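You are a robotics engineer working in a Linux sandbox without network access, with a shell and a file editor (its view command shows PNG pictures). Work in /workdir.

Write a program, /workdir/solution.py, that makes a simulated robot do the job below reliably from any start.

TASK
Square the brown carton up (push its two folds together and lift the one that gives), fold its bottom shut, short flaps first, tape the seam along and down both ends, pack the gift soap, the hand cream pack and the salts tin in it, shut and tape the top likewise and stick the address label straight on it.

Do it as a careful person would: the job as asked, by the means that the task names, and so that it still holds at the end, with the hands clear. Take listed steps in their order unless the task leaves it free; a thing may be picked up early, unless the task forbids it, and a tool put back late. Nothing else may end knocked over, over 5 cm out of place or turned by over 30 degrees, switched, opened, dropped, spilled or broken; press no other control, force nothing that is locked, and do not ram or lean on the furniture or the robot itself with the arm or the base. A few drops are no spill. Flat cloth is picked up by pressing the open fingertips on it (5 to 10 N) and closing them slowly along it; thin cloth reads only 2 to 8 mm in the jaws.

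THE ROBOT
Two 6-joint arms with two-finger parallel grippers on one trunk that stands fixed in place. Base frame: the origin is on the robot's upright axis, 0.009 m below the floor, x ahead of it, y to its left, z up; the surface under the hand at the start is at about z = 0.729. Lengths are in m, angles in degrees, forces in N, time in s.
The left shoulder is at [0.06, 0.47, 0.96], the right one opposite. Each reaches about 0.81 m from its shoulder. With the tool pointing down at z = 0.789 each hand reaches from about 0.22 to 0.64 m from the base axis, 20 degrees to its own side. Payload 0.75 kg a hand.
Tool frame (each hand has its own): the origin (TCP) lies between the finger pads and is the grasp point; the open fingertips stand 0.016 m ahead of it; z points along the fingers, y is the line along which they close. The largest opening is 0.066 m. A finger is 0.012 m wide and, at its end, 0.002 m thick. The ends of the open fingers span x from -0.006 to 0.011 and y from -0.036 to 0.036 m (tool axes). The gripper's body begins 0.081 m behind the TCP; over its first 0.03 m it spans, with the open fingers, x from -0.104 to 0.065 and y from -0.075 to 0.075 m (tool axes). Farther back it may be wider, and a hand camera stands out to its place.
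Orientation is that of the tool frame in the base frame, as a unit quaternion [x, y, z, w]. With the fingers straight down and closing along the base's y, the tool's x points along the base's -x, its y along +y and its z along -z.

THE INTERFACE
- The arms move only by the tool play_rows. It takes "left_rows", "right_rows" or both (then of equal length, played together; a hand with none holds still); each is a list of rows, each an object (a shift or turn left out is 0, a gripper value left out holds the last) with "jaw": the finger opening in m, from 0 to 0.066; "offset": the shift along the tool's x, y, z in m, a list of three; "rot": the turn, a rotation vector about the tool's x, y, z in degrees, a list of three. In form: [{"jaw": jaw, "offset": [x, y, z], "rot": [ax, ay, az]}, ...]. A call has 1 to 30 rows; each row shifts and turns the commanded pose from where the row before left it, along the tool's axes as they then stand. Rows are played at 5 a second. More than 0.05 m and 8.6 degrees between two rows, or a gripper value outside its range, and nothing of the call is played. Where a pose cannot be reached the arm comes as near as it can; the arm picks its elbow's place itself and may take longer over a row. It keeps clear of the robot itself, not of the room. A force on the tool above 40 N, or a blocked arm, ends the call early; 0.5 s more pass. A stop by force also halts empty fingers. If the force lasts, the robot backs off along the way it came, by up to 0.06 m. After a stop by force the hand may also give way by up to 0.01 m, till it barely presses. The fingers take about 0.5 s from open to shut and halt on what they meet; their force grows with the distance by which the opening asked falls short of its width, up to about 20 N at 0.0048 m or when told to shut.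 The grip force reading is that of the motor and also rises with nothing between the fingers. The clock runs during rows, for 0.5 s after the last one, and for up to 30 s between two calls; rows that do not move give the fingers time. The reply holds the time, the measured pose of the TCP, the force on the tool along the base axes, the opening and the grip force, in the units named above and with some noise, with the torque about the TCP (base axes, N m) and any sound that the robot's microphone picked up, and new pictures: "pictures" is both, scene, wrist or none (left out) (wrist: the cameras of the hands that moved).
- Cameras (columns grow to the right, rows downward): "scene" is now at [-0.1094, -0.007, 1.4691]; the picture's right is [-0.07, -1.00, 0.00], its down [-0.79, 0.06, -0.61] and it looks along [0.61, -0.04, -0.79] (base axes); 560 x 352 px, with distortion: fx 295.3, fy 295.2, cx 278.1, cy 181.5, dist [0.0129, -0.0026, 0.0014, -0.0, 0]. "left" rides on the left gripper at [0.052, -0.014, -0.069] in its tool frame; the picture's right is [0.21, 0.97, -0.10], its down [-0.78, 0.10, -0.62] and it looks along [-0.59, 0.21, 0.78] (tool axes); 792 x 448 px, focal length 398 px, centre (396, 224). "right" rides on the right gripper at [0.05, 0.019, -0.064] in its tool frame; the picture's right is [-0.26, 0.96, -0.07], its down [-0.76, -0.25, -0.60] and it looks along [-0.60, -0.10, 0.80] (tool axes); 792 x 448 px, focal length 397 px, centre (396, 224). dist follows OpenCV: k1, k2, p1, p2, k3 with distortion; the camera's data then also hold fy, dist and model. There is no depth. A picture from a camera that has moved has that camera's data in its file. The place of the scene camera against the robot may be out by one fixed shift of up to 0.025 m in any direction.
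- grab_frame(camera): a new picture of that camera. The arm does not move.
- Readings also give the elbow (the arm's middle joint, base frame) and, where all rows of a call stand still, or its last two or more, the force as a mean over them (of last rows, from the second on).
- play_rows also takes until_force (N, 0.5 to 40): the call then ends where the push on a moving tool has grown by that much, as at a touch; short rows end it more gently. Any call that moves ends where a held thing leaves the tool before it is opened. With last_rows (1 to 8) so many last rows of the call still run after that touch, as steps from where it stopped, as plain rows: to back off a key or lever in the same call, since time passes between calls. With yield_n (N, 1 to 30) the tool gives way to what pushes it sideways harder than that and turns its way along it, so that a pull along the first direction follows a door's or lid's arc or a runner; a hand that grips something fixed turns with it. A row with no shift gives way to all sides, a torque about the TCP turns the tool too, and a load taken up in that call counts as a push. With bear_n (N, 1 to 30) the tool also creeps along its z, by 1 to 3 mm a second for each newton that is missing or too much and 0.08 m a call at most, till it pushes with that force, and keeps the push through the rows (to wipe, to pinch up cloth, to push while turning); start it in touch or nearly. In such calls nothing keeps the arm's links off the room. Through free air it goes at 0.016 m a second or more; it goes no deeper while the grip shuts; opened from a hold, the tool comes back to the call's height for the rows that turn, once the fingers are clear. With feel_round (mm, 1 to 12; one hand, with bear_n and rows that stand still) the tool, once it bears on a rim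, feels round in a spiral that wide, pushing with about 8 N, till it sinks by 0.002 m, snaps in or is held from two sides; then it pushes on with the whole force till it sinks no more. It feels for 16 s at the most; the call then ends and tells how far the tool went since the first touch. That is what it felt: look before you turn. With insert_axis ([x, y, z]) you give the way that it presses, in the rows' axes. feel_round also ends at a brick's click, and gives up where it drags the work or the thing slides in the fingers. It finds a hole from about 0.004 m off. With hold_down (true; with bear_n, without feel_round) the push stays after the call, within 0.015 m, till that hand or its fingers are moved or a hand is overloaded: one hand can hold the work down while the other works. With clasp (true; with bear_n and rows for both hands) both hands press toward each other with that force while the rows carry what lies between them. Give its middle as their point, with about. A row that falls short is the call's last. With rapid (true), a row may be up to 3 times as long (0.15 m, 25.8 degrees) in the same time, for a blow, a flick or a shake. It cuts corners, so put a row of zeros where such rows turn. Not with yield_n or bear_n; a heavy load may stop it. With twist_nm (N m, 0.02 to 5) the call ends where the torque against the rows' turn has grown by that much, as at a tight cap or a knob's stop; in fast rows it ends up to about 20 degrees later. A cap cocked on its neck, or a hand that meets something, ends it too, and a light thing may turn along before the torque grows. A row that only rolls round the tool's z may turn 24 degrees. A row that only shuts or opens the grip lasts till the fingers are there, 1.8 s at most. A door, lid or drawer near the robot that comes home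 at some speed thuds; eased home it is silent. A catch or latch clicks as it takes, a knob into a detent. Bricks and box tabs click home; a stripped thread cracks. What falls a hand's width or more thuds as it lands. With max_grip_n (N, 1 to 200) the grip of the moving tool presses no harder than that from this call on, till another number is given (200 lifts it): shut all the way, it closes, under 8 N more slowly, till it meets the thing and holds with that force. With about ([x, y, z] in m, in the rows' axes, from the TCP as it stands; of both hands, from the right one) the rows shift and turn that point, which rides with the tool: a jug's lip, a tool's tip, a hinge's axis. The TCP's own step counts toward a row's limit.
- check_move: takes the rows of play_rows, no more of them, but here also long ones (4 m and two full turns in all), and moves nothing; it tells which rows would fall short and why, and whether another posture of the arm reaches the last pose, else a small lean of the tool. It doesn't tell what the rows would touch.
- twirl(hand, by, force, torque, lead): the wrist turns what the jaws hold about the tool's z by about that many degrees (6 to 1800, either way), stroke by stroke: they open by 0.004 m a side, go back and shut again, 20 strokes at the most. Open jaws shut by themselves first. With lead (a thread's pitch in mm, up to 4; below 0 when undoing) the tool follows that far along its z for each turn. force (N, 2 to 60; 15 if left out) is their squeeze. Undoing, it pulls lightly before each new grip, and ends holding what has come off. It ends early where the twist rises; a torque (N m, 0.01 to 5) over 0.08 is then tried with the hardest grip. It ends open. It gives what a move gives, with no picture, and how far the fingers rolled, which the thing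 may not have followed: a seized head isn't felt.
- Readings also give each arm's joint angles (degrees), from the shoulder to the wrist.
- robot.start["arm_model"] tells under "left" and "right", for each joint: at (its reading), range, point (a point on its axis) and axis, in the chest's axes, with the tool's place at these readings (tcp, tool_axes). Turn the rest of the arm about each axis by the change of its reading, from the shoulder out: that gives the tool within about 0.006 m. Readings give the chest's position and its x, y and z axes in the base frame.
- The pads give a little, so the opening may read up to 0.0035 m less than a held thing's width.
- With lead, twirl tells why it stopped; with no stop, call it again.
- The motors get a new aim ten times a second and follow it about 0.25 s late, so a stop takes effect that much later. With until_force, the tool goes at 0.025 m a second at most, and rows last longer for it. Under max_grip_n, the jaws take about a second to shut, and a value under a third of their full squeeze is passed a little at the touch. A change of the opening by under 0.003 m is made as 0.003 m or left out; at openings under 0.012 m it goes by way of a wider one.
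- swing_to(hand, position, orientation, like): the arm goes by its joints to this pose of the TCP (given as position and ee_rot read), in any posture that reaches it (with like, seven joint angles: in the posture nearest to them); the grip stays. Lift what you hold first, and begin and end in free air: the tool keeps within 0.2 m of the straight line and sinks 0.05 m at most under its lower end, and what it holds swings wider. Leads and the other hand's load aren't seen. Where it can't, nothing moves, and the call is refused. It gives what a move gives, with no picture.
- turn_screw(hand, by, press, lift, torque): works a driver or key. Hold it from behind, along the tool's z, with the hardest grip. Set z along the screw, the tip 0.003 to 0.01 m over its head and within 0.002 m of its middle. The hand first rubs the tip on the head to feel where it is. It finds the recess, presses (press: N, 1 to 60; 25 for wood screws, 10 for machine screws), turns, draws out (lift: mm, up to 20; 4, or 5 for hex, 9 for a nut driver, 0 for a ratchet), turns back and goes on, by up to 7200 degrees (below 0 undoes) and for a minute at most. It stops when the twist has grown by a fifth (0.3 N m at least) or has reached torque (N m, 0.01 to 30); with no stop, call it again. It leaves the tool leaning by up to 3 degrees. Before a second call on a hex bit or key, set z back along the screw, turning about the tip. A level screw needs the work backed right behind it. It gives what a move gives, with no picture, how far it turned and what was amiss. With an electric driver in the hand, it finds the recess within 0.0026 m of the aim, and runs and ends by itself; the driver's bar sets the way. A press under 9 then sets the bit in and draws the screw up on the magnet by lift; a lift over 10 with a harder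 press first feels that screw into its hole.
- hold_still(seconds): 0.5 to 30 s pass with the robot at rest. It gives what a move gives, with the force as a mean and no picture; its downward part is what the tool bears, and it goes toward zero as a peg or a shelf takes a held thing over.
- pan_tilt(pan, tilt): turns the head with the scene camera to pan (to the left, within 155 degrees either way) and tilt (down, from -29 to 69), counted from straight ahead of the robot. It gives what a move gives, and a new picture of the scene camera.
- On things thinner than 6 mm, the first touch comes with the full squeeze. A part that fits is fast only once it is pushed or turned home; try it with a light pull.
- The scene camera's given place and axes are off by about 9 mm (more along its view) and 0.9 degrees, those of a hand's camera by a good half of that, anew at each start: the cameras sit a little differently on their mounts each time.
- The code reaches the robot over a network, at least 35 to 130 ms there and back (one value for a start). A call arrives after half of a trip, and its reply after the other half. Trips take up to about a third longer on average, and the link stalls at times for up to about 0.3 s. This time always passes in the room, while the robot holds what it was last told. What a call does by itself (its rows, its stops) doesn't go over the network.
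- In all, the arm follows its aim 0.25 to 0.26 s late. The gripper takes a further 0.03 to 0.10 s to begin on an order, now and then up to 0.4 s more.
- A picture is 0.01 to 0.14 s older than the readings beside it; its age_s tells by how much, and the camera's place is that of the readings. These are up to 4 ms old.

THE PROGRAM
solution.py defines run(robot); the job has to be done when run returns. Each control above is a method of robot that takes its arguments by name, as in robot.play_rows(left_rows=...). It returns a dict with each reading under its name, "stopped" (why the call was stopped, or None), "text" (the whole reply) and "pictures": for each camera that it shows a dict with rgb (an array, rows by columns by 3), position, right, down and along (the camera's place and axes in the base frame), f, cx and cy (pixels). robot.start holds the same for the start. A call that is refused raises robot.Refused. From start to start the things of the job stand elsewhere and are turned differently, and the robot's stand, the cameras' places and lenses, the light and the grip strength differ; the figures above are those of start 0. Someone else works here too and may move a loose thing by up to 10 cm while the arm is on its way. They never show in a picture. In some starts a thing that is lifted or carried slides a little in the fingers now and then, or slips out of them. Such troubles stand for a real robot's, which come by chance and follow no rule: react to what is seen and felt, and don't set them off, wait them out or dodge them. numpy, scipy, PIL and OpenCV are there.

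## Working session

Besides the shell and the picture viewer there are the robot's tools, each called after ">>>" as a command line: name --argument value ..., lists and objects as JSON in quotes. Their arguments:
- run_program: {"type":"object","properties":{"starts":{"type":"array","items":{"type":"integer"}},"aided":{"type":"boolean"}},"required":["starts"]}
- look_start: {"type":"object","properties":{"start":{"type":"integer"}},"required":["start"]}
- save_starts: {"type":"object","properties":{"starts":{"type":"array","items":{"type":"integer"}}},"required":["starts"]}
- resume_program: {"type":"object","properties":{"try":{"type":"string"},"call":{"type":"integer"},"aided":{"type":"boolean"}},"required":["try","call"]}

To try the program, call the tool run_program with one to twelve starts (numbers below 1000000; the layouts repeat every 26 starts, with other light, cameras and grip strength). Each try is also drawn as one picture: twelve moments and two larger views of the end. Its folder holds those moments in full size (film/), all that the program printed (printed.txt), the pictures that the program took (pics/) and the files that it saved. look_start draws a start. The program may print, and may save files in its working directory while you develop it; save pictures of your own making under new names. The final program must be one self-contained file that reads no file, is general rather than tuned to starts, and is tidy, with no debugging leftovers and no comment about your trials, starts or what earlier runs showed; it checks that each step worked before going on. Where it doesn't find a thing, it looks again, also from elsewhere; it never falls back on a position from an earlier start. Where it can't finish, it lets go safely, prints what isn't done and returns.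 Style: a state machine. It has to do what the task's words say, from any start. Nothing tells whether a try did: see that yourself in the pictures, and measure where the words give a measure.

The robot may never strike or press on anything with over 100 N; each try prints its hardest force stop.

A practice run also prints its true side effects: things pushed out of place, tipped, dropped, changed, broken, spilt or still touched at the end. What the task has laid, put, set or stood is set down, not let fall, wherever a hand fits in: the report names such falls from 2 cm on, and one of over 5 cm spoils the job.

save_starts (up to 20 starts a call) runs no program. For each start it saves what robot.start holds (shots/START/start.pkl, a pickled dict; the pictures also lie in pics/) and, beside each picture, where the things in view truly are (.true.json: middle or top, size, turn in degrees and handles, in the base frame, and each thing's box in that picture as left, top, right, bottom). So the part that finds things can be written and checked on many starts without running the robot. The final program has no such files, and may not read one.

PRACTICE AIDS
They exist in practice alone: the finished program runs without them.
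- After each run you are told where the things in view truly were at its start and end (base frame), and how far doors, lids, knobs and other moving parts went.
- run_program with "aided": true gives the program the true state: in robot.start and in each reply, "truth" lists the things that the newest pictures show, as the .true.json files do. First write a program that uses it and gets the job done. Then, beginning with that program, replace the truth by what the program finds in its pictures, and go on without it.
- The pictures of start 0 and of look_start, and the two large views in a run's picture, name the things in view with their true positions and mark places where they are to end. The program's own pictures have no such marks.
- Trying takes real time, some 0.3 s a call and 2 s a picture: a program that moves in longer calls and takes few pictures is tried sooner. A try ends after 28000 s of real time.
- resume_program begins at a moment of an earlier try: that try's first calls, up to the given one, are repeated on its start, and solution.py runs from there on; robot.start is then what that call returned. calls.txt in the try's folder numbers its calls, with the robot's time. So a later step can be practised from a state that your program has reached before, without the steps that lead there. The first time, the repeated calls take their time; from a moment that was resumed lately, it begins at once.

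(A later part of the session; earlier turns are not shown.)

```bash
cd /workdir && cat src/60_job.py | sed -n 481,940p
```

```text
        carton = self.set_carton(TAPING_YAW)
        left, right = carton.hinge(LEFT), carton.hinge(RIGHT)

        def straddle(out, up):
            T = placed(vec(-CARD - out, 0.048, up), facing("right", EX, 3), TIP - 0.02 * EY)
            return within_reach("right", right @ T)

        arms.glide({"left": at_flap("left", left, -0.025, 0.1, -0.035), "right": straddle(0.015, 0.1)}, jaws={"right": 0.04})
        self.confirm_carton()
        arms.move({"left": at_flap("left", left, -0.015, 0.058, -0.035), "right": [straddle(0.015, 0.04), straddle(0.01, -0.01), straddle(0, -0.01)]}, speed=0.06)
        DEV.st("ready")  #D
        self.fold("left", left, -0.035)
        arms.move({"right": [straddle(0.012, 0.0), straddle(0.015, 0.1)]}, speed=0.08)
        arms.move({"right": [at_flap("right", right, -0.025, 0.1), at_flap("right", right, -0.015, 0.058)]}, speed=0.08, jaws={"right": OPEN})
        self.fold("right", right, 0.0)
        return "hold_shut"

    def astride(self, y, z):
        return on_top(self.carton.top(), -0.077, y, z, -52, 37)

    def hold_flaps(self):
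        self.arms.move({"left": [self.astride(*place) for place in ((0.02, 0.04), (0.008, 0.02), (0, 0))]}, speed=0.04)
        self.arms.press({"left": -10 * EZ})
        self.flaps_held = True
        DEV.st("left on"); DEV.state("")  #D

    def hold_shut(self):
        """The left hand takes both long flaps over, so that the right one is free for the tape gun."""
        arms = self.arms
        arms.move({"left": [at_flap("left", self.carton.hinge(LEFT), *place, -0.035) for place in ((0.04, 0.04), (0.01, 0.08))]}, speed=0.08, push={"left": NO_PUSH})
        arms.move({"left": self.astride(0.035, 0.07)}, jaws={"left": 0.055})
        self.hold_flaps()
        arms.move({"right": [at_flap("right", self.carton.hinge(RIGHT), *place) for place in ((0.04, 0.04), (-0.03, 0.1))]}, speed=0.08, push={"right": NO_PUSH})
        self.carton.flaps[UPPER] = 90
        return "take_gun"

    # ------------------------------------------------------------ taping

    def gun_load(self, tool, force=NO_PUSH):
        """The push that carries the gun and presses its roller on with a force."""
        lever = lambda point: apply(tool @ self.gun_in_hand, point) - tool[:3, 3]
        return np.r_[GUN_WEIGHT * EZ + force, np.cross(lever((0.01, 0, 0)), GUN_WEIGHT * EZ) + np.cross(lever(ROLLER), force)]

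    def gun_at(self, roller, tilt):
        """The tool pose with the gun's roller at a place in the frame of the carton's top, nose down and tilted."""
        nose = lean(EX, tilt)
        axes = np.column_stack([nose, np.cross(-EY, nose), -EY])
        return self.carton.top() @ placed(vec(*roller), axes, ROLLER) @ inverse(self.gun_in_hand)

    def grip_gun(self, grasp, way_in, opening):
        """Comes to a grasp of the handle by poses in the gun's frame. Tells whether the gun stayed in its place."""
        arms, seen = self.arms, self.gun
        arms.glide({"right": seen @ shifted(grasp, GUN_HOVER)})
        for k, T in enumerate([*way_in, grasp]):
            self.see_gun()
            if np.linalg.norm(apply(self.gun, HANDLE) - apply(seen, HANDLE)) > 0.008:
                arms.move({"right": [seen @ back for back in [*way_in[:k][::-1], shifted(grasp, GUN_HOVER)]]})
                return False
            arms.move({"right": self.gun @ T}, speed=0.07, jaws={"right": opening})
        DEV.state("", ["right"])  #D
        if self.gun_home is None:
            self.gun_home = self.gun
        if abs(arms.grip("right", 0.0, rows=3) - HANDLE_SIZE[1]) > 0.004:
            raise Trouble("the fingers have missed the gun's handle")
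        return True

    def slide_gun(self, goal):
        """Shifts the gun on its board, with the hand upright."""
        arms, grasp = self.arms, pose((-0.055, -0.018, 0), tool_axes(-EZ, EY))
        if self.grip_gun(grasp, [shifted(grasp, 0.05 * EZ)], 0.055):
            end = goal @ grasp
            arms.move({"right": [shifted(arms["right"].aim, 0.004 * EZ), shifted(end, 0.004 * EZ), end]}, speed=0.02)
            arms.grip("right", 0.055, rows=2)
            arms.move({"right": shifted(end, 0.14 * EZ)}, speed=0.08)
            self.gun = goal

    def roll(self, x, z, tilt, force=NO_PUSH, tolerance=1.0, speed=0.03):
        """Takes the roller to a place on the seam's line. Wrist and grip give, so the aim is corrected by sight."""
        arms, top, goal, force = self.arms, self.carton.top(), vec(x, 0, z), vec(*force)
        error = lambda held: (apply(inverse(top) @ arms["right"].pose @ held, ROLLER) - goal) * (np.abs(force) < 2.5)
        for _ in range(5):
            T = self.gun_at(goal - self.roller_miss, tilt)
            arms.move({"right": T}, speed=speed, least=3, point=apply(self.gun_in_hand, ROLLER),
                      push={"right": self.gun_load(T, top[:3, :3] @ force)})
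            held = self.see_held_gun()
            DEV.gun("%.0f,%.0f,%d f%s miss %s" % (x * 1e3, z * 1e3, tilt, fmt(force[::2]), fmt(self.roller_miss, 0, 1e3)))  #D
            self.roller_miss = np.clip(self.roller_miss + 0.7 * error(held if force.any() else self.gun_in_hand), -0.03, 0.03)
            if not force.any():
                self.gun_in_hand = held
            if np.linalg.norm(error(held) * (1, 0.5, 1)) < tolerance:
                break

    def take_gun(self):
        """Lifts the tape gun by its handle and sees how it sits in the fingers."""
        arms = self.arms
        if self.misses["take_gun"]:
            self.look_down({"right": self.board.middle})
            self.see_gun()
        self.stand_back("right")
        self.see_carton("left", "right")
        room = trunk_gap(self.gun @ GUN_GRASP)
        if room < 0.008:
            self.slide_gun(shifted(self.gun, (0.025 - room) * EX))
            return "take_gun"
        if not self.grip_gun(GUN_GRASP, [GUN_GRASP @ pose(share * GUN_WAY_OUT) for share in (1, 0.5)], 0.052):
            return "take_gun"
        grasp, self.gun_in_hand = self.gun @ GUN_GRASP, inverse(GUN_GRASP)
        arms.move({"right": shifted(grasp, 0.03 * EZ)}, speed=0.03, push={"right": self.gun_load(grasp)})
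        arms.move({"right": shifted(grasp, GUN_HOVER)}, speed=0.08)
        self.gun_in_hand = self.see_held_gun()
        DEV.gun("up")  #D
        if (inverse(self.gun_in_hand) - GUN_GRASP)[2, 3] > 0.012:
            raise Trouble("the tape gun has slid to the fingertips")
        return "tape"

    def tape(self):
        """Rolls the tape up the far wall, along the seam and down the near wall, and cuts it."""
        arms, top, at, roll = self.arms, self.carton.top(), self.gun_at, self.roll
        wall = LONG / 2 + CARD + ROLLER_RADIUS
        self.roller_miss = np.zeros(3)
        arms.press({"left": -10 * EZ})
        arms.glide({"right": at(GUN_BESIDE, 15)}, push={"right": self.gun_load(at(GUN_BESIDE, 15))})
        self.gun_in_hand = self.see_held_gun()
        arms.move({"right": [at(p, 8) for p in ((0.07, -0.12, 0.045), (wall + 0.02, -0.02, 0.04), (wall + 0.018, 0, -0.02))]}, speed=0.08)
        # Stick the tape's end on the far wall and roll it up to the edge.
        roll(wall + 0.01, -0.026, 8)
        roll(wall + 0.006, -0.032, 8, tolerance=0.004)
        roll(wall, -0.032, 8, (-4, 0, 0), speed=0.007)
        roll(wall, -0.034, 8, (-6, 0, 0))
        roll(wall, -TAPE_END, 8, (-6, 0, 0), tolerance=0.004)
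        for z in (-0.028, -0.018, -0.008):
            roll(wall, z, 8, (-6, 0, 2))
        # Along the seam; half way, the left hand steps off it onto the left flap.
        roll(wall + 0.004, 0.02, 8)
        roll(0.102, 0.02, 8, tolerance=0.005)
        for x in (0.102, 0.075, 0.035, -0.005):
            roll(x, ROLLER_RADIUS, 7, (-0.5, 0, -7))
        arms.move({"left": shifted(arms["left"].aim, 0.02 * EZ)}, speed=0.04, push={"left": NO_PUSH})
        arms.move({"left": [on_top(top, -0.075, 0.05, 0.02, -65, 45), on_top(top, -0.03, 0.06, 0.02, -90, 50)]})
        arms.move({"left": on_top(top, -0.03, 0.06, 0, -90, 50)}, speed=0.04)
        arms.press({"left": -14 * EZ})
        DEV.st("aside"); DEV.snap("left", "aside")  #D
        self.roller_miss[2] = 0.0
        for x, tilt in ((-0.035, 25), (-0.06, 45), (-0.085, 52), (-0.102, 57)):
            roll(x, ROLLER_RADIUS, tilt, (-0.5, 0, -7))
        # Down the near wall; tipping the gun there brings its blade through the tape.
        roll(-wall - 0.01, 0.014, 57)
        roll(-wall - 0.005, -0.01, 57, tolerance=0.004)
        for z, force in ((-0.008, 4), (-0.012, 7), (-0.024, 7), (-0.035, 7)):
            roll(-wall, z, 57, (force, 0, 0))
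        roll(-wall, -TAPE_END, 57, (7, 0, 0), tolerance=0.004)
        roll(-wall, -TAPE_END + 0.004, 45, (6, 0, 0))
        roll(-wall - 0.02, -TAPE_END + 0.004, 38)
        arms.move({"right": [at((-wall - 0.02, 0, -0.02), 40), at((-wall - 0.015, -0.14, 0.04), 40)]}, speed=0.06)
        DEV.st("taped")  #D
        self.flaps_held = False
        arms.move({"left": shifted(arms["left"].aim, vec(0, 0.05, 0.06))}, speed=0.08, push={"left": NO_PUSH}, jaws={"left": OPEN})
        arms.move({"right": at(GUN_BESIDE, 15)})
        return "return_gun"

    def return_gun(self):
        """Lays the gun where it was taken from, or as near to there as the trunk lets the hand."""
        arms = self.arms
        if self.has_gun():
            down = self.gun_home @ inverse(self.gun_in_hand)
            arms.glide({"right": shifted(down, GUN_HOVER)}, push={"right": self.gun_load(down)})
            with contextlib.suppress(Trouble):
                self.gun_in_hand = self.see_held_gun()
            shortfall = max(0.0, 0.018 - trunk_gap(self.gun_home @ inverse(self.gun_in_hand)))
            self.gun = shifted(self.gun_home, shortfall * EX)
            for up in (0.08, 0.055, 0.035, 0.017, 0.0):
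                down = shifted(self.gun @ inverse(self.gun_in_hand), up * EZ)
                arms.move({"right": down}, speed=max(0.03, up))
                held_up = (arms["right"].pose - down)[2, 3]
                DEV.log("down %.0f" % (1e3 * held_up))  #D
                if held_up > 0.01:
                    break
            arms.press({"right": NO_PUSH})
            arms.grip("right", 0.05, rows=2)
            if shortfall < 0.015:
                self.gun_home = None
            arms.move({"right": [down @ pose(GUN_WAY_OUT), shifted(down, GUN_HOVER)]}, speed=0.08)
        return "take_gun" if self.flaps_held else "check_tape"

    def check_tape(self):
        """Sees that the tape runs all along the seam and down both ends."""
        self.stand_back()
        carton = self.see_carton("left", "right")
        views = self.look("left", "scene")
        self.arms.glide({"right": self.watching("right", carton.middle, 0.7, 0.3, 0.26)})
        bare = bare_length(views + self.look("right"), carton)
        self.stand_back("right")
        DEV.log("bare", bare)  #D
        if bare < 0.015:
            self.steps_done = 4 if self.packed else 2
            return "take_label" if self.packed else "turn_over"
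        if not self.see_carton("left", "right", flaps=(LEFT, RIGHT)).shut:
            return "fold_long_flaps"
        self.carton = carton
        self.arms.glide({"left": self.astride(0.035, 0.07)}, jaws={"left": 0.055})
        self.hold_flaps()
        return "take_gun"

    # ------------------------------------------------------------ packing

    def turn_over(self):
        """Clasps the long walls and rolls the carton onto its bottom: the left hand turns it about the right one."""
        arms = self.arms
        self.stand_back()
        carton = self.see_carton("left", "right")
        across = carton.place[:3, 1]
        start = carton.middle - 0.015 * EZ
        end = self.work_place(vec(0.38, 0.005, 0), 0.18) + (self.table + TALL / 2 + CARD + 0.015) * EZ
        high = vec(*end[:2], self.table + 0.185)

        def clasp(middle, gap, dip, roll):
            poses = {}
            for hand, slant, spun in (("left", dip, roll), ("right", 28, 180)):
                out = SIDE[hand] * across
                axes = turn(np.cross(out, EZ), slant) @ turn(across, spun) @ tool_axes(-out, np.cross(EZ, out))
                poses[hand] = placed(middle + (SHORT / 2 + CARD + gap + 0.007 * sin(slant)) * out, axes, TIP)
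            return poses

        arms.glide(clasp(start + 0.1 * EZ, 0.04, 20, 0), like={"right": PIVOT_POSTURE})
        arms.move(clasp(start, 0.012, 11, 0), speed=0.08, jaws={"left": OPEN, "right": 0.0})
        arms.settle(dict.fromkeys(SIDE, DESCENT))
        self.confirm_carton()
        self.maybe = [Carton(pose(end - 0.015 * EZ, carton.place[:3, :3]), 180 - carton.angle, [[90] * 4, [0] * 4])]
        arms.move(clasp(start, -0.001, 11, 0), speed=0.02)
        arms.press({hand: -SIDE[hand] * 11 * across for hand in SIDE}, rows=6)
        DEV.st("clasp"); DEV.state("")  #D
        arms.move(clasp(start + 0.02 * EZ, -0.001, 6, 0), speed=0.04)
        arms.move(clasp(high, -0.001, 0, 0), speed=0.05)
        DEV.st("lift"); DEV.state("")  #D
        for roll in (-90, -180):
            arms.move(clasp(high, -0.001, 0, roll), turning=30)
            DEV.st("roll")  #D
        arms.move(clasp(end + 0.02 * EZ, -0.001, 9, -180), speed=0.05)
        DEV.st("low"); DEV.state("")  #D
        arms.move(clasp(end - 0.004 * EZ, -0.001, 9, -180), speed=0.03)
        arms.press(dict.fromkeys(SIDE, NO_PUSH), rows=6)
        DEV.st("down"); DEV.state("")  #D
        arms.move(clasp(end + 0.02 * EZ, 0.025, 12, -180), speed=0.05)
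        arms.move(clasp(end + 0.16 * EZ, 0.07, 30, -180), jaws={"right": OPEN})
        self.carton, self.maybe = self.maybe[0], [carton]
        return "review"

    def next_good(self):
        return next((name for name in BERTHS if name not in self.packed), None)

    def take_good(self):
        """Picks the next of the goods up, with a last look from just above it."""
        arms, name = self.arms, self.next_good()
        self.stand_back()
        self.see_carton("left", "right")
        self.look_down({"left": self.goods[name].middle})
        views = self.look("left", "scene")
        for other in BERTHS:
            if other not in self.packed:
                self.see_good(views, other)
        grasp = self.grasp_of(name)
        arms.glide({"left": within_reach("left", shifted(grasp, 0.09 * EZ))})
        arms.move({"left": shifted(grasp, 0.035 * EZ)}, speed=0.08)
        arms.settle({"left": DESCENT})
        good, filled = measure_good(views, self.eyes.look("left"), name, self.goods[name])
        DEV.log("shift", fmt(good.middle - self.goods[name].middle, 1, 1e3), "%.2f" % filled)  #D
        if filled < 0.6:
            arms.move({"left": within_reach("left", shifted(grasp, 0.15 * EZ))})
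            return "take_good"
        grasp = self.taken_from = shifted(grasp, good.middle - self.goods[name].middle)
        self.goods[name] = good
        arms.move({"left": [shifted(grasp, 0.03 * EZ), grasp]}, speed=0.03)
        opening = arms.grip("left", 0.0, rows=3, max_grip_n=GOODS_GRIP)
        DEV.good(name, "shut")  #D
        if abs(opening - good.size[1]) > 0.007:
            arms.grip("left", OPEN, rows=2)
            raise Trouble(f"the fingers have not closed on the {name}")
        arms.move({"left": [shifted(grasp, 0.03 * EZ), within_reach("left", shifted(grasp, 0.09 * EZ))]}, speed=0.08, push={"left": EZ})
        self.check_held(name)
        return "put_good"

    def check_held(self, name):
        if self.arms["left"].opening < self.goods[name].size[1] - 0.01:
            raise Trouble(f"the {name} has slipped out of the fingers")

    def put_good(self):
        """Sets it down in the carton. The hand slants so that its body passes between the flaps."""
        arms, name = self.arms, self.next_good()
        x, y, way, slant = BERTHS[name]

        def at(x_share, y_share, up):
            floor = pose((*self.carton.middle[:2], self.table + 2 * CARD + self.goods[name].size[2]), self.carton.place[:3, :3])
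            return floor @ pose((x_share * x, y_share * y, up), tool_axes(lean(level(way), slant), level(way + 90)))

        arms.glide({"left": shifted(at(0, 1, 0.22), 0.25 * EY)})
        self.see_carton("right")
        self.check_held(name)
        arms.glide({"left": within_reach("left", at(0.5, 0.3, 0.2))})
        arms.move({"left": [at(0.6, 0.3, 0.155), at(0.7, 0.9, 0.13), at(0.85, 0.9, 0.09), at(0.95, 0.9, 0.045)]}, speed=0.06)
        arms.settle({"left": DESCENT})
        DEV.good(name, "in"); DEV.st("")  #D
        arms.move({"left": at(1, 1, 0)}, speed=0.03, push={"left": NO_PUSH})
        DEV.good(name, "down"); DEV.st(""); DEV.state("", ["left"])  #D
        self.check_held(name)
        arms.grip("left", min(OPEN, arms["left"].opening + 0.012), rows=2)
        self.packed.append(name)
        arms.move({"left": [at(1, 1, 0.03), at(0.85, 1, 0.09), within_reach("left", at(0.6, 1, 0.19))]}, speed=0.07)
        arms.grip("left", OPEN, max_grip_n=200)
        DEV.good(name, "left")  #D
        return "take_good" if self.next_good() else "check_goods"

    def check_goods(self):
        """Looks into the carton, and beside it for what does not show there."""
        floor = vec(*self.carton.middle[:2], self.table + 2 * CARD)
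        self.arms.glide({"left": self.watching("left", floor, 0.0, 0.06, 0.4)}, jaws={"left": OPEN})
        views = self.look("left")
        for name, good in list(self.goods.items()):
            support = find_good(views, name, good.size, floor, (0.16, 0.12), good.lying)[1]
            DEV.log("inside", name, "%.2f" % support)  #D
            if name not in self.packed and support > 0.5:
                self.packed.append(name)
            elif name in self.packed and support < 0.15:
                self.look_down({"left": good.middle})
                with contextlib.suppress(Trouble):
                    self.see_good(self.look("left", "scene"), name)
                    self.packed.remove(name)
        if self.next_good():
            return "take_good"
        self.steps_done = 3
        return "fold_short_flaps"

    def grasp_of(self, name):
        """The grasp near the top of one of the goods that is best to reach and keeps the fingers off the others."""
        good, options = self.goods[name], []
        others = [self.goods[other] for other in BERTHS if other not in (name, *self.packed)]
        tin, slant = name == TIN and not good.lying, BERTHS[name][3]
        for side, skew, less in itertools.product(range(0, 360, 30 if tin else 180), (0, -10, 10), (0, 14)):
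            way = heading(good.place[:, 0]) + side
            p = good.middle + (good.size[2] / 2 - 0.004) * EZ + (-0.006 if tin else 0.004) * level(way)
            T = pose(p, tool_axes(lean(level(way + skew), slant - less), level(way + skew + 90)))
            room = min([other.gap(apply(T, [TIP + 0.04 * EY, TIP - 0.04 * EY])) for other in others] + [0.015, trunk_gap(T) - 0.01])
            for low, high in zip(postures("left", T, 4), postures("left", shifted(T, 0.09 * EZ), 4)):
                ease = min(joint_margin(low) + 25, abs(low[4]), abs(high[4]), 25) - 0.02 * abs(low[5])
                options.append((ease + 2000 * room - abs(skew) - 0.7 * less, T))
        if not options:
            raise Trouble(f"the {name} is out of reach")
        return max(options, key=lambda option: option[0])[1]

    # ------------------------------------------------------------ the label

    def take_label(self):
        """Pinches the corner that overhangs the feeder and peels the label off."""
        arms = self.arms
        self.look_down({"right": self.board.middle})
        self.see_board()
        label = self.board.place @ LABEL_ON_BOARD

        def at(back, shift=0):
            axes = tool_axes(lean(self.label_way, 72), EZ)
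            return label @ placed(LABEL_PINCH + shift - back * self.label_way, axes, TIP)

        for way in range(78, 100, 2):
            self.label_way = level(way)
            if trunk_gap(at(0.04, -0.02 * EZ)) > 0.008:
                break
        arms.glide({"right": at(0.05, 0.08 * EZ)}, like={"right": LEVEL_POSTURE}, jaws={"right": 0.03})
        DEV.snap("right", "high")  #D
        arms.move({"right": at(0.04, 0.004 * EZ)}, speed=0.06)
        arms.settle({"right": DESCENT})
        DEV.snap("right", "hover")  #D
        arms.move({"right": at(0)}, speed=0.03)
        arms.grip("right", 0.0, rows=3)
        arms.move({"right": [at(0, shift) for shift in ((-0.01, 0, 0.01), (-0.02, 0, 0.04), (-0.02, 0, 0.12))]}, speed=0.04)
        DEV.label("up")  #D
        if shows_label(self.eyes.look("scene"), label):
            raise Trouble("the label has stayed on its feeder")
        return "bring_label"

    def with_label(self, up, pitch, back=0.0):
        way = self.label_way
        return self.carton.top() @ placed(LABEL_PLACE + LABEL_PINCH + up * EZ - back * way, turn(EY, pitch) @ tool_axes(way, EZ), TIP)

    def bring_label(self):
        """Carries the label to just above its place, in line with the carton."""
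        arms, at = self.arms, self.with_label
        self.stand_back("left")
        self.see_carton("left")
        arms.glide({"right": at(0.13, 12, 0.04)}, like={"right": LEVEL_POSTURE})
        arms.move({"right": [at(0.09, 12), at(0.06, 10)]}, speed=0.06)
        arms.settle({"right": DESCENT})
        DEV.label("hover")  #D
        return "lay_label"

    def dab(self, x, y):
        """Lifts the left fingertips and presses them on another place of the carton's top."""
        arms, over = self.arms, lambda z: on_top(self.carton.top(), x, y, z, -70, 45)
        arms.press({"left": NO_PUSH}, rows=2)
        arms.move({"left": [shifted(arms["left"].aim, 0.01 * EZ), over(0.012), over(0.002)]}, speed=0.06, least=2)
        arms.press({"left": -6 * EZ}, rows=3)

    def lay_label(self):
        """Lays the label along the right flap, far end first; the left hand holds it while the right one lets go."""
        arms, at = self.arms, self.with_label
        arms.move({"right": [at(0.035, 10, -0.003), at(0.012, 20)]}, speed=0.02)
        DEV.label("low")  #D
        arms.glide({"left": on_top(self.carton.top(), *(LABEL_PLACE + (0.045, 0, 0.07)), -70, 45)}, jaws={"left": 0.0})
        for x in (0.045, 0.02, -0.005):
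            self.dab(LABEL_PLACE[0] + x, LABEL_PLACE[1])
        DEV.label("held")  #D
        arms.play({"right": [at(0.019, 20)] * 3}, jaws={"right": 0.016})
        arms.move({"right": shifted(at(0.014, 20), -0.04 * EY)}, speed=0.015)
        arms.move({"right": [shifted(at(0.014, 20), away) for away in ((0.02, -0.08, 0.05), (0.06, -0.14, 0.13))]}, speed=0.08)
        arms.move({"left": shifted(arms["left"].aim, 0.08 * EZ)}, speed=0.06, push={"left": NO_PUSH})
        DEV.label("laid")  #D
        return "press_label"

    def press_label(self):
        """Sees where the label has come to lie, and dabs it down all over."""
        arms = self.arms
        self.stand_back()
        top = self.see_carton("left", "right").top()
        views = self.look("left", "right", "scene")
        label, _, support = find_label(views, top)
        DEV.found("address label", label, support)  #D
        if support < 0.66 and not shows_label(views[2], label):
            if shows_label(views[2], self.board.place @ LABEL_ON_BOARD):
                return "take_label"
            raise Unseen("the label is not to be seen")
        label = inverse(top) @ label
        arms.glide({"left": on_top(top, *label[:2, 3], 0.07, -70, 45)}, jaws={"left": 0.0})
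        for x in (0.05, 0.03, 0.01, -0.01, -0.03, -0.05):
            for y in (0.024, -0.024):
                self.dab(*apply(label, (x, y, 0))[:2])
            self.see_carton("right")
        arms.move({"left": shifted(arms["left"].aim, 0.08 * EZ)}, speed=0.06, push={"left": NO_PUSH})
        DEV.label("end")  #D
        skew = abs(wrap(heading(label[:, 0]), 90))
        if skew > 10:
            print(f"Not done: the label is {skew:.0f} degrees from straight")
        self.steps_done = 5
        return "tidy_up"

    def tidy_up(self):
        """Takes the hands clear, and slides the tape gun back if it had to be shifted."""
        self.stand_back()
        if self.gun_home is not None and np.linalg.norm((self.gun - self.gun_home)[:3, 3]) > 0.02:
            self.slide_gun(self.gun_home)
            return "tidy_up"
        return None


def run(robot):
    Job(robot).work()
```

```bash
cd /workdir && ./df bare_length shows_label find_label; cat src/20_arms.py
```

```text
def bare_length(views, carton):
    """How much of the seam, and of the end walls just below it, shows no tape."""
    top, bare = carton.top(), 0.0
    places = [top @ pose(x * EX) for x in np.linspace(-0.1, 0.1, 21)]
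    places += [top @ pose((end * (LONG / 2 + CARD), 0, -depth), turn(EY, 90 * end)) for end in (-1, 1) for depth in (0.011, 0.021, 0.031)]
    for place in places:
        contrasts = []
        for view, side in itertools.product(views, (-1, 1)):
            points = apply(place, np.outer(np.r_[-6:7:3, 42:55:3], side * 0.001 * EY))
            if unit((view.place - place)[:3, 3]) @ place[:3, 2] > 0.2 and view.shows(points).all():
                columns, rows = view.project(points).astype(int).T
                red, _, blue = np.log(view.rgb[rows, columns].T + 10.0)
                contrasts.append(abs(np.median((red - blue)[:5]) - np.median((red - blue)[5:])))
        bare += 0.01 * (max(contrasts, default=1.0) < 0.36)
        DEV.keep.setdefault("tape", []).append(max(contrasts, default=-0.1))  #D
    return bare
def shows_label(view, place):
    """Whether the picture is white all over a label's place."""
    return np.median(view.flatten(view.rgb.min(2), place, 0.6 * LABEL_SIZE[:2], 0.005)) > 185
def find_label(views, top):
    whiteness = [np.float32(view.rgb.min(2)) / 255 for view in views]
    places = patches(views, whiteness, LABEL_SIZE, top[:3, 3], (0.14, 0.12), 4)
    return locate(views, lambda T: [brick(T, LABEL_SIZE)], places, (0.006, 0.006, 0.001, 5))
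# ---------------------------------------------------------------- the arms

SIDE = {"left": 1.0, "right": -1.0}
OTHER = {"left": "right", "right": "left"}
UPPER_ARM, UPPER_BEND, FOREARM, HAND = math.hypot(0.3, 0.06), math.atan2(0.06, 0.3), 0.3, 0.2
JOINT_RANGE = np.array([[-175, 175], [-104, 70], [2, 178], [-175, 175], [-105, 126], [-175, 175]], float)
JOINT_DRAG = vec(0.12, 0.55, 0.35, 0.15, 0.26, 0.22)  # degrees by which friction holds a joint back
JOINT_GIVE = vec(0.75, 0.2, 0.25, 1.5, 0.7, 5.0)  # degrees that a joint gives for each N m
USUAL_POSTURE = vec(0, 0, 90, 0, 120, 0)
TIP = vec(0, 0, 0.016)
OPEN = 0.066
NO_PUSH = np.zeros(3)
FINGER = np.vstack([box((-0.007, 0.012), (0, 0.003), [0.017]), box((-0.03, 0.036), [0], [-0.068]), box((-0.014, 0.034), [0.04], [-0.068])])
GRIPPER = [box((-0.022, 0.022), (-0.076, 0.076), (-0.068, -0.098)), box((-0.11, 0.02), (-0.024, 0.024), (-0.096, -0.13)),
           box((0.02, 0.072), (-0.04, 0.04), (-0.06, -0.11))]
LINK_END = np.vstack([box(*[(-0.025, 0.025)] * 3), 0.043 * np.eye(3), -0.043 * np.eye(3)])


def shoulder(hand):
    return vec(0.06, 0.47 * SIDE[hand], 0.9602)


def linkage(hand, q):
    """Tool pose, joint axes and a point on each axis, for six joint angles."""
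    s = -SIDE[hand]
    waist = turn(EZ, s * q[0])
    fore = waist @ turn(EY, q[1] + q[2])
    rolled = fore @ turn(EZ, s * q[3])
    R = rolled @ turn(EY, q[4]) @ turn(EZ, s * q[5])
    elbow = shoulder(hand) + waist @ turn(EY, q[1]) @ vec(0.06, 0, 0.3)
    wrist = elbow + FOREARM * fore[:, 2]
    axes = np.array([s * EZ, waist[:, 1], waist[:, 1], s * fore[:, 2], rolled[:, 1], s * R[:, 2]])
    return pose(wrist + HAND * R[:, 2], R), axes, np.array([shoulder(hand)] * 2 + [elbow] + [wrist] * 3)


def forward(hand, q):
    return linkage(hand, q)[0]


def postures(hand, T, margin=0.0):
    """The sets of joint angles (elbow up) that reach a tool pose."""
    s = -SIDE[hand]
    w = T[:3, 3] - HAND * T[:3, 2] - shoulder(hand)
    d = np.linalg.norm(w)
    if not 0.1 < d < UPPER_ARM + FOREARM - 0.003:
        return []
    slant = math.atan2(math.hypot(w[0], w[1]), w[2])
    upper = slant - math.acos((UPPER_ARM ** 2 + d * d - FOREARM ** 2) / (2 * UPPER_ARM * d))
    fore = slant + math.acos((FOREARM ** 2 + d * d - UPPER_ARM ** 2) / (2 * FOREARM * d))
    arm = [s * heading(w), math.degrees(upper - UPPER_BEND), math.degrees(fore - upper + UPPER_BEND)]
    M = (turn(EZ, heading(w)) @ turn(EY, math.degrees(fore))).T @ T[:3, :3]
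    bend = math.degrees(math.acos(np.clip(M[2, 2], -1, 1)))
    a, b = heading(M[:, 2]), heading((-M[2, 0], M[2, 1]))
    both = vec(*arm, s * a, bend, s * b), vec(*arm, s * wrap(a + 180), -bend, s * wrap(b + 180))
    return [q for q in both if joint_margin(q) > margin]


def joint_margin(q):
    return min((q - JOINT_RANGE[:, 0]).min(), (JOINT_RANGE[:, 1] - q).min())


def trunk_gap(T):
    """How far the gripper's body is from the plate that the arms stand on."""
    return (apply(T, np.vstack(GRIPPER))[:, ::2] - (0.18, 0.835)).max(1).min()


def within_reach(hand, T, point=TIP, reach=0.58):
    """The pose, leant about a point of the tool toward the shoulder as far as the arm needs it."""
    p = apply(T, point)
    for _ in range(90):
        wrist = T[:3, 3] - HAND * T[:3, 2]
        if np.linalg.norm(wrist - shoulder(hand)) < reach:
            break
        T = placed(p, turn(np.cross(wrist - p, shoulder(hand) - p), 1) @ T[:3, :3], point)
    return T


def joint_sag(hand, q, push):
    """How far each joint gives under the arm's weight and the tool's push (force and torque)."""
    T, axes, points = linkage(hand, q)
    masses = (0.7, points[2], 2), (1.5, points[3], 3), (1.0, points[3] + 0.1 * T[:3, 2], 6), (-1.0, points[3], 3)
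    weight = sum(m * np.cross(axes, p - points)[:, 2] * (np.arange(6) < n) for m, p, n in masses)
    torque = np.cross(axes, T[:3, 3] - points) @ push[:3] + axes @ push[3:]
    return -weight * vec(0, 1.36, 0.9, 5, 2.5, 0) - JOINT_GIVE * torque


class Arm:
    """What is known of one arm: its readings, its aim and the command that leads it there."""

    def __init__(self, hand, reading):
        self.hand = hand
        self.zero = np.zeros(6)  # true joint angles less the readings
        self.base = np.eye(4)  # how the whole arm leans about its shoulder
        self.drag, self.push, self.trim = np.zeros((3, 6))
        self.read(reading)
        self.jaw = self.opening
        self.restart()

    def read(self, reply):
        hand = self.hand
        self.read_joints = np.delete(np.array(reply[hand + "_joint angles"], float), 2)  # the third of seven is fixed
        self.read_pose = pose(reply[hand + "_position"], Rotation.from_quat(reply[hand + "_ee_rot"]).as_matrix())
        self.opening = reply[hand + "_opening"]

    def restart(self):
        """Takes the place where the arm stands for its aim."""
        self.aim, self.aim_joints, self.command = self.pose, self.joints, self.read_pose
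        self.drag, self.push = np.zeros((2, 6))

    @property
    def joints(self):
        return self.read_joints + self.zero

    @property
    def pose(self):
        return self.misreading(self.read_joints) @ self.read_pose

    def holds(self, width):
        return self.jaw == 0 and self.opening > width

    def reach(self, q):
        return self.base @ forward(self.hand, q)

    def posture(self, T, like):
        options = postures(self.hand, inverse(self.base) @ T)
        if not options:
            raise Trouble(f"the {self.hand} arm cannot reach {np.round(T[:3, 3], 3)}")
        return min(options, key=lambda q: np.abs(q - like).sum())

    def misreading(self, read_joints):
        """Takes the tool, and all that rides on it, from where it is read to where it is."""
        return self.reach(read_joints + self.zero) @ inverse(forward(self.hand, read_joints))

    def parts(self):
        """The fingers, the gripper's body and the links, each as the corners of a convex body."""
        T = self.pose
        parts = [(FINGER + self.opening / 2 * EY) * (1, side, 1) for side in (-1, 1)] + GRIPPER
        joints = [apply(T, -0.1 * EZ), *apply(self.base, linkage(self.hand, self.joints)[2][[3, 2, 1]])]
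        return [apply(T, part) for part in parts] + [np.vstack([a + LINK_END, b + LINK_END]) for a, b in zip(joints, joints[1:])]

    def lead(self, q):
        """The joint angles to command so that the joints come to rest at q."""
        self.drag = np.clip(self.drag + 4 * (q - self.aim_joints), -JOINT_DRAG, JOINT_DRAG)
        self.aim, self.aim_joints = self.reach(q), q
        return q - self.zero + self.drag + self.trim - joint_sag(self.hand, q, self.push)

    def plan(self, path):
        """The joint angles from the present aim on through the poses."""
        plan = [self.aim_joints]
        for T in path:
            plan.append(self.posture(T, plan[-1]))
        return np.array(plan)

    def haste(self, plan):
        """Each step of a plan as a share of the longest that is played in one row."""
        tools = Rotation.from_matrix([forward(self.hand, q)[:3, :3] for q in plan])
        return np.maximum(np.abs(np.diff(plan, axis=0)).max(1) / 14, np.degrees((tools[:-1].inv() * tools[1:]).magnitude()) / 7.1)

    def row(self, q, push):
        self.push = push
        step = inverse(self.command) @ forward(self.hand, self.lead(q))
        step = between(np.eye(4), step, 1 / max(1, np.linalg.norm(step[:3, 3]) / 0.049, np.linalg.norm(rotvec(step[:3, :3])) / 8.5))
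        self.command = self.command @ step
        return {"offset": step[:3, 3].tolist(), "rot": rotvec(step[:3, :3]).tolist()}


class Arms(dict):
    """Both arms, moved to absolute tool poses. Arguments for the hands are dicts by hand."""

    def __init__(self, robot):
        super().__init__({hand: Arm(hand, robot.start) for hand in SIDE})
        self.robot = robot
        self.heard = ""  #D

    def call(self, control, **arguments):
        try:
            reply = getattr(self.robot, control)(**arguments)
        except self.robot.Refused as refusal:
            raise Trouble(str(refusal)) from refusal
        for hand, arm in self.items():
            if hand + "_position" in reply:
                arm.read(reply)
        return reply

    def wait(self, seconds):
        self.call("hold_still", seconds=seconds)

    def swing(self, hand, T, like=USUAL_POSTURE):
        """A move through free air, after which the command is known afresh."""
        arm = copy.copy(self[hand])
        arm.trim = np.zeros(6)
        q = arm.lead(arm.posture(T, like))
        arm.command = forward(hand, q)
        arm.read(self.call("swing_to", hand=hand, position=arm.command[:3, 3].tolist(), like=np.insert(q, 2, 0).tolist(),
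                           orientation=Rotation.from_matrix(arm.command[:3, :3]).as_quat().tolist()))
        self[hand] = arm

    def play(self, paths, jaws=None, push=None, **options):
        """Plays one pose a row, or slower where a joint would race, while each tool's push goes to its new value."""
        count = max(map(len, paths.values()))
        plans = {hand: self[hand].plan(list(path) + [path[-1]] * (count - len(path))) for hand, path in paths.items()}
        parts = 1 + np.max([self[hand].haste(plan) for hand, plan in plans.items()], axis=0).astype(int)
        moments = np.concatenate([k + np.arange(1, n + 1) / n for k, n in enumerate(parts)])
        steps = {}
        for hand, plan in plans.items():
            start, goal = self[hand].push, np.r_[(push or {}).get(hand, self[hand].push), NO_PUSH][:6]
            steps[hand] = [(vec(*[np.interp(t, range(count + 1), q) for q in plan.T]), start + (goal - start) * t / count) for t in moments]
        for first in range(0, len(moments), 30):
            rows = {hand + "_rows": [self[hand].row(*step) for step in steps[hand][first:first + 30]] for hand in paths}
            for hand, width in (jaws or {}).items():
                if width != self[hand].jaw:
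                    rows[hand + "_rows"][0]["jaw"] = self[hand].jaw = float(width)
            reply = self.call("play_rows", **rows, **options)
            stop = reply["stopped"] or next((key for key in reply if "out of reach" in key), None)
            if stop:
                for hand in SIDE if reply["stopped"] else paths:
                    self[hand].restart()
                raise Trouble(stop)

    def move(self, goals, speed=0.12, turning=35.0, point=(0, 0, 0), least=1, **options):
        """Goes straight to a pose, or through a list of poses in step with the other hand."""
        goals = {hand: [g] if isinstance(g, np.ndarray) else list(g) for hand, g in goals.items()}
        at = {hand: self[hand].aim for hand in goals}
        paths = {hand: [] for hand in goals}
        for k in range(max(map(len, goals.values()))):
            to = {hand: g[min(k, len(g) - 1)] for hand, g in goals.items()}
            steps = [inverse(at[hand]) @ to[hand] for hand in goals]
            seconds = max(max(np.linalg.norm(s[:3, 3]) / speed, np.linalg.norm(rotvec(s[:3, :3])) / turning) for s in steps)
            count = max(least, math.ceil(5 * seconds - 1e-6))
            for hand in goals:
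                paths[hand] += [between(at[hand], to[hand], (i + 1) / count, point) for i in range(count)]
            at = to
        self.play(paths, **options)

    def glide(self, goals, like=None, pace=5.0, **options):
        """Goes to a pose by the joints, in the posture nearest to like.

        It swings through a straight wrist, where rows may stray."""
        ends = {hand: self[hand].posture(T, (like or {}).get(hand, USUAL_POSTURE)) for hand, T in goals.items()}
        for hand, end in ends.items():
            self[hand].trim = np.zeros(6)
            if np.abs(np.linspace(self[hand].aim_joints[4], end[4])).min() < 12:
                with contextlib.suppress(Trouble):
                    self.swing(hand, goals[hand], end)
        count = max(math.ceil(np.linalg.norm(q - self[hand].aim_joints) / pace) for hand, q in ends.items()) + 1
        self.play({hand: [self[hand].reach(q) for q in np.linspace(self[hand].aim_joints, end, count + 1)[1:]]
                   for hand, end in ends.items()}, **options)
        for hand, end in ends.items():
            if np.abs(self[hand].joints - end).max() > 1.8:
                DEV.log("RESYNC", hand, fmt(self[hand].joints - end, 1))  #D
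                self.swing(hand, goals[hand], end)

    def press(self, push, rows=4):
        """Changes the push of the tools where they are."""
        self.play({hand: [self[hand].aim] * rows for hand in push}, push=push)

    def grip(self, hand, width, rows=1, **options):
        self[hand].jaw = width
        self.call("play_rows", **{hand + "_rows": [{"jaw": float(width)}] * rows}, **options)
        return self[hand].opening

    def settle(self, ways, tolerance=0.0015):
        """Comes to the aims along the same short ways again, trimming the commands till the tools arrive there."""
        for _ in range(6):
            off = [self[hand] for hand in ways if (np.abs(self[hand].pose - self[hand].aim)[:3, 3] > tolerance).any()]
            DEV.state("settle", [arm.hand for arm in off])  #D
            if not off:
                break
            for arm in off:
                arm.trim = arm.trim + 0.8 * (arm.aim_joints - arm.joints)
            self.move({arm.hand: [shifted(arm.aim, -ways[arm.hand]), arm.aim] for arm in off}, least=3)
        DEV.state("settled", ways)  #D
```

```bash
cd /workdir && ./lg 90:117 160 'bare|return_gun:' | head -30; cat off.py | head -70; cat ev
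```

```text
337 bare 0.0200
478 bare 0.0200
619 bare 0.0200
766 bare 0.0200
907 bare 0.0300
1048 bare 0.0200
1189 bare 0.0200
1330 bare 0.0200
1474 bare 0.0200
1621 bare 0.0200
1772 bare 0.0300
1914 bare 0.0300
2071 bare 0.0300
2213 bare 0.0300
2358 bare 0.0300
2484 TROUBLE return_gun:1652 move:346 play:314 plan:264 posture:240 Trouble('the right arm cannot reach [ 0.377 -0.374  0.866]')
2494 TROUBLE return_gun:1652 move:346 play:314 plan:264 posture:240 Trouble('the right arm cannot reach [ 0.377 -0.374  0.851]')
2505 TROUBLE return_gun:1652 move:346 play:314 plan:264 posture:240 Trouble('the right arm cannot reach [ 0.376 -0.374  0.851]')
2515 TROUBLE return_gun:1652 move:346 play:314 plan:264 posture:240 Trouble('the right arm cannot reach [ 0.376 -0.374  0.836]')
2526 TROUBLE return_gun:1652 move:346 play:314 plan:264 posture:240 Trouble('the right arm cannot reach [ 0.376 -0.374  0.82 ]')
2538 TROUBLE return_gun:1652 move:346 play:314 plan:264 posture:240 Trouble('the right arm cannot reach [ 0.376 -0.374  0.805]')
2552 TROUBLE return_gun:1652 move:346 play:314 plan:264 posture:240 Trouble('the right arm cannot reach [ 0.376 -0.373  0.762]')
2581 bare 0.0300
2715 TROUBLE return_gun:1661 move:346 play:331 Trouble('right hand out of reach, approached as far as the arm can')
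"""offline helpers: the program's module, and views of a recorded run placed by that run's calibration"""
import sys; sys.path.insert(0,'/workdir')
import show, pickle, subprocess, numpy as np, cv2, dry, os
np.set_printoptions(precision=4, suppress=True, linewidth=180)
_p='/workdir/tmp/_off%d.py'%os.getpid()
subprocess.run(['/workdir/mk.py','-o',_p]+(['aid'] if os.path.exists('/workdir/dev/aid.py') else []),check=True)
S = dry.module(_p); os.remove(_p)
def record(run): return pickle.load(open(show.rundir(run)+'/dev.pkl','rb'))
def job_of(d, call=None):
    class R: start=[p['reading'] for p in d['pics'] if 'left_position' in p['reading']][0]
    job=S.Job(R); S.DEV.job=job
    S.thaw(d['snaps'][max(c for c in d['snaps'] if call is None or c<=call)],job); return job
def view_of(job,p):
    pic=dict(p['pic'],rgb=cv2.imdecode(p['png'],1)[:,:,::-1])
    for a in job.arms.values(): a.read(p['reading'])
    job.arms.call=lambda *a,**k: dict(pictures={p['cam']:pic})
    v=job.eyes.look(p['cam']); del job.arms.call; return v
def pic(d,call): return min(d['pics'],key=lambda p:abs(p['call']-call))
def dump(ims,cols=3,w=475):
    ims=[cv2.resize(i,None,fx=w/i.shape[1],fy=w/i.shape[1],interpolation=cv2.INTER_AREA if w<i.shape[1] else cv2.INTER_CUBIC) for i in ims]
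    cv2.imwrite('/workdir/tmp/a.png',show.mosaic([i[:,:,::-1] if i.ndim==3 else np.dstack([i]*3) for i in ims],cols))

def draw(v,shape,col=(0,255,0),im=None,z=1):
    if im is None: im=cv2.resize(v.rgb,None,fx=z,fy=z,interpolation=cv2.INTER_CUBIC)
    z=im.shape[1]/v.rgb.shape[1]; a,b,t,sp=S.edge_pieces(shape,v); C=S.corners_of(shape)
    P=[(v.project(C[a]*(1-u)+C[b]*u)+0.5)*z-0.5 for u in (t-sp/4,t+sp/4)]
    for p,q in zip(*P): cv2.line(im,tuple((p*16).astype(int)),tuple((q*16).astype(int)),col,1,cv2.LINE_AA,4)
    return im
def crop(v,im,shape,m=0.1,asp=1.5):
    z=im.shape[1]/v.rgb.shape[1]; P=np.clip(v.project(S.corners_of(shape)),0,v.rgb.shape[1::-1])*z; c=(P.min(0)+P.max(0))/2; w=max(np.ptp(P[:,0]),np.ptp(P[:,1])*asp,20)*(1+m)
    return cv2.getRectSubPix(im,(int(w),int(w/asp)),tuple(np.round(c)))
def true_carton(job,p):
    C=S.true_carton(job.carton,p['truth'],p['fresh']); C.place=S.shifted(C.place,job.bias); return C
#!/bin/bash
# ev RUN: troubles, sounds, repeated states of a logging run; tapes+label montage -> tmp/a.png, goods -> tmp/b.png
cd /workdir; for d in runs/0$1_start*; do echo "${d##*start}: $(cat $d/printed.txt | cut -c1-90 | tr '\n' ';' | cut -c1-300) $(grep -h 'heard\|REFUSED' $d/log.txt | grep -v 'snap$' | cut -c1-70 | tr '\n' ';' | cut -c1-200) $(grep -o "== [a-z_]*" $d/log.txt | sort | uniq -c | awk '$1>2 && $3!~/good$|room/ || $1>3 {printf $3":"$1" "}')"; done
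./py - $1 <<'P'
from off import *
import glob
ims=[]
for dn in sorted(glob.glob('runs/0%s_start*'%sys.argv[1])):
    d=pickle.load(open(dn+'/dev.pkl','rb')); P=[p for p in d['pics'] if p['tag']=='check_goods' and p['cam']=='left' and p['pic']['position'][1]<0.2]
    if not P: continue
    p=P[-1]; job=job_of(d,p['call']); v=view_of(job,p)
    ims.append(v.flatten(v.rgb,S.pose((*job.carton.middle[:2],job.table+0.04),job.carton.place[:3,:3]),(0.3,0.21),0.0015)[::-1].copy())
    cv2.putText(ims[-1],dn.split('start')[1],(2,14),0,.5,(0,255,0),1)
dump(ims,6,180); os.rename('tmp/a.png','tmp/b.png')
P
./py vd.py $1
```

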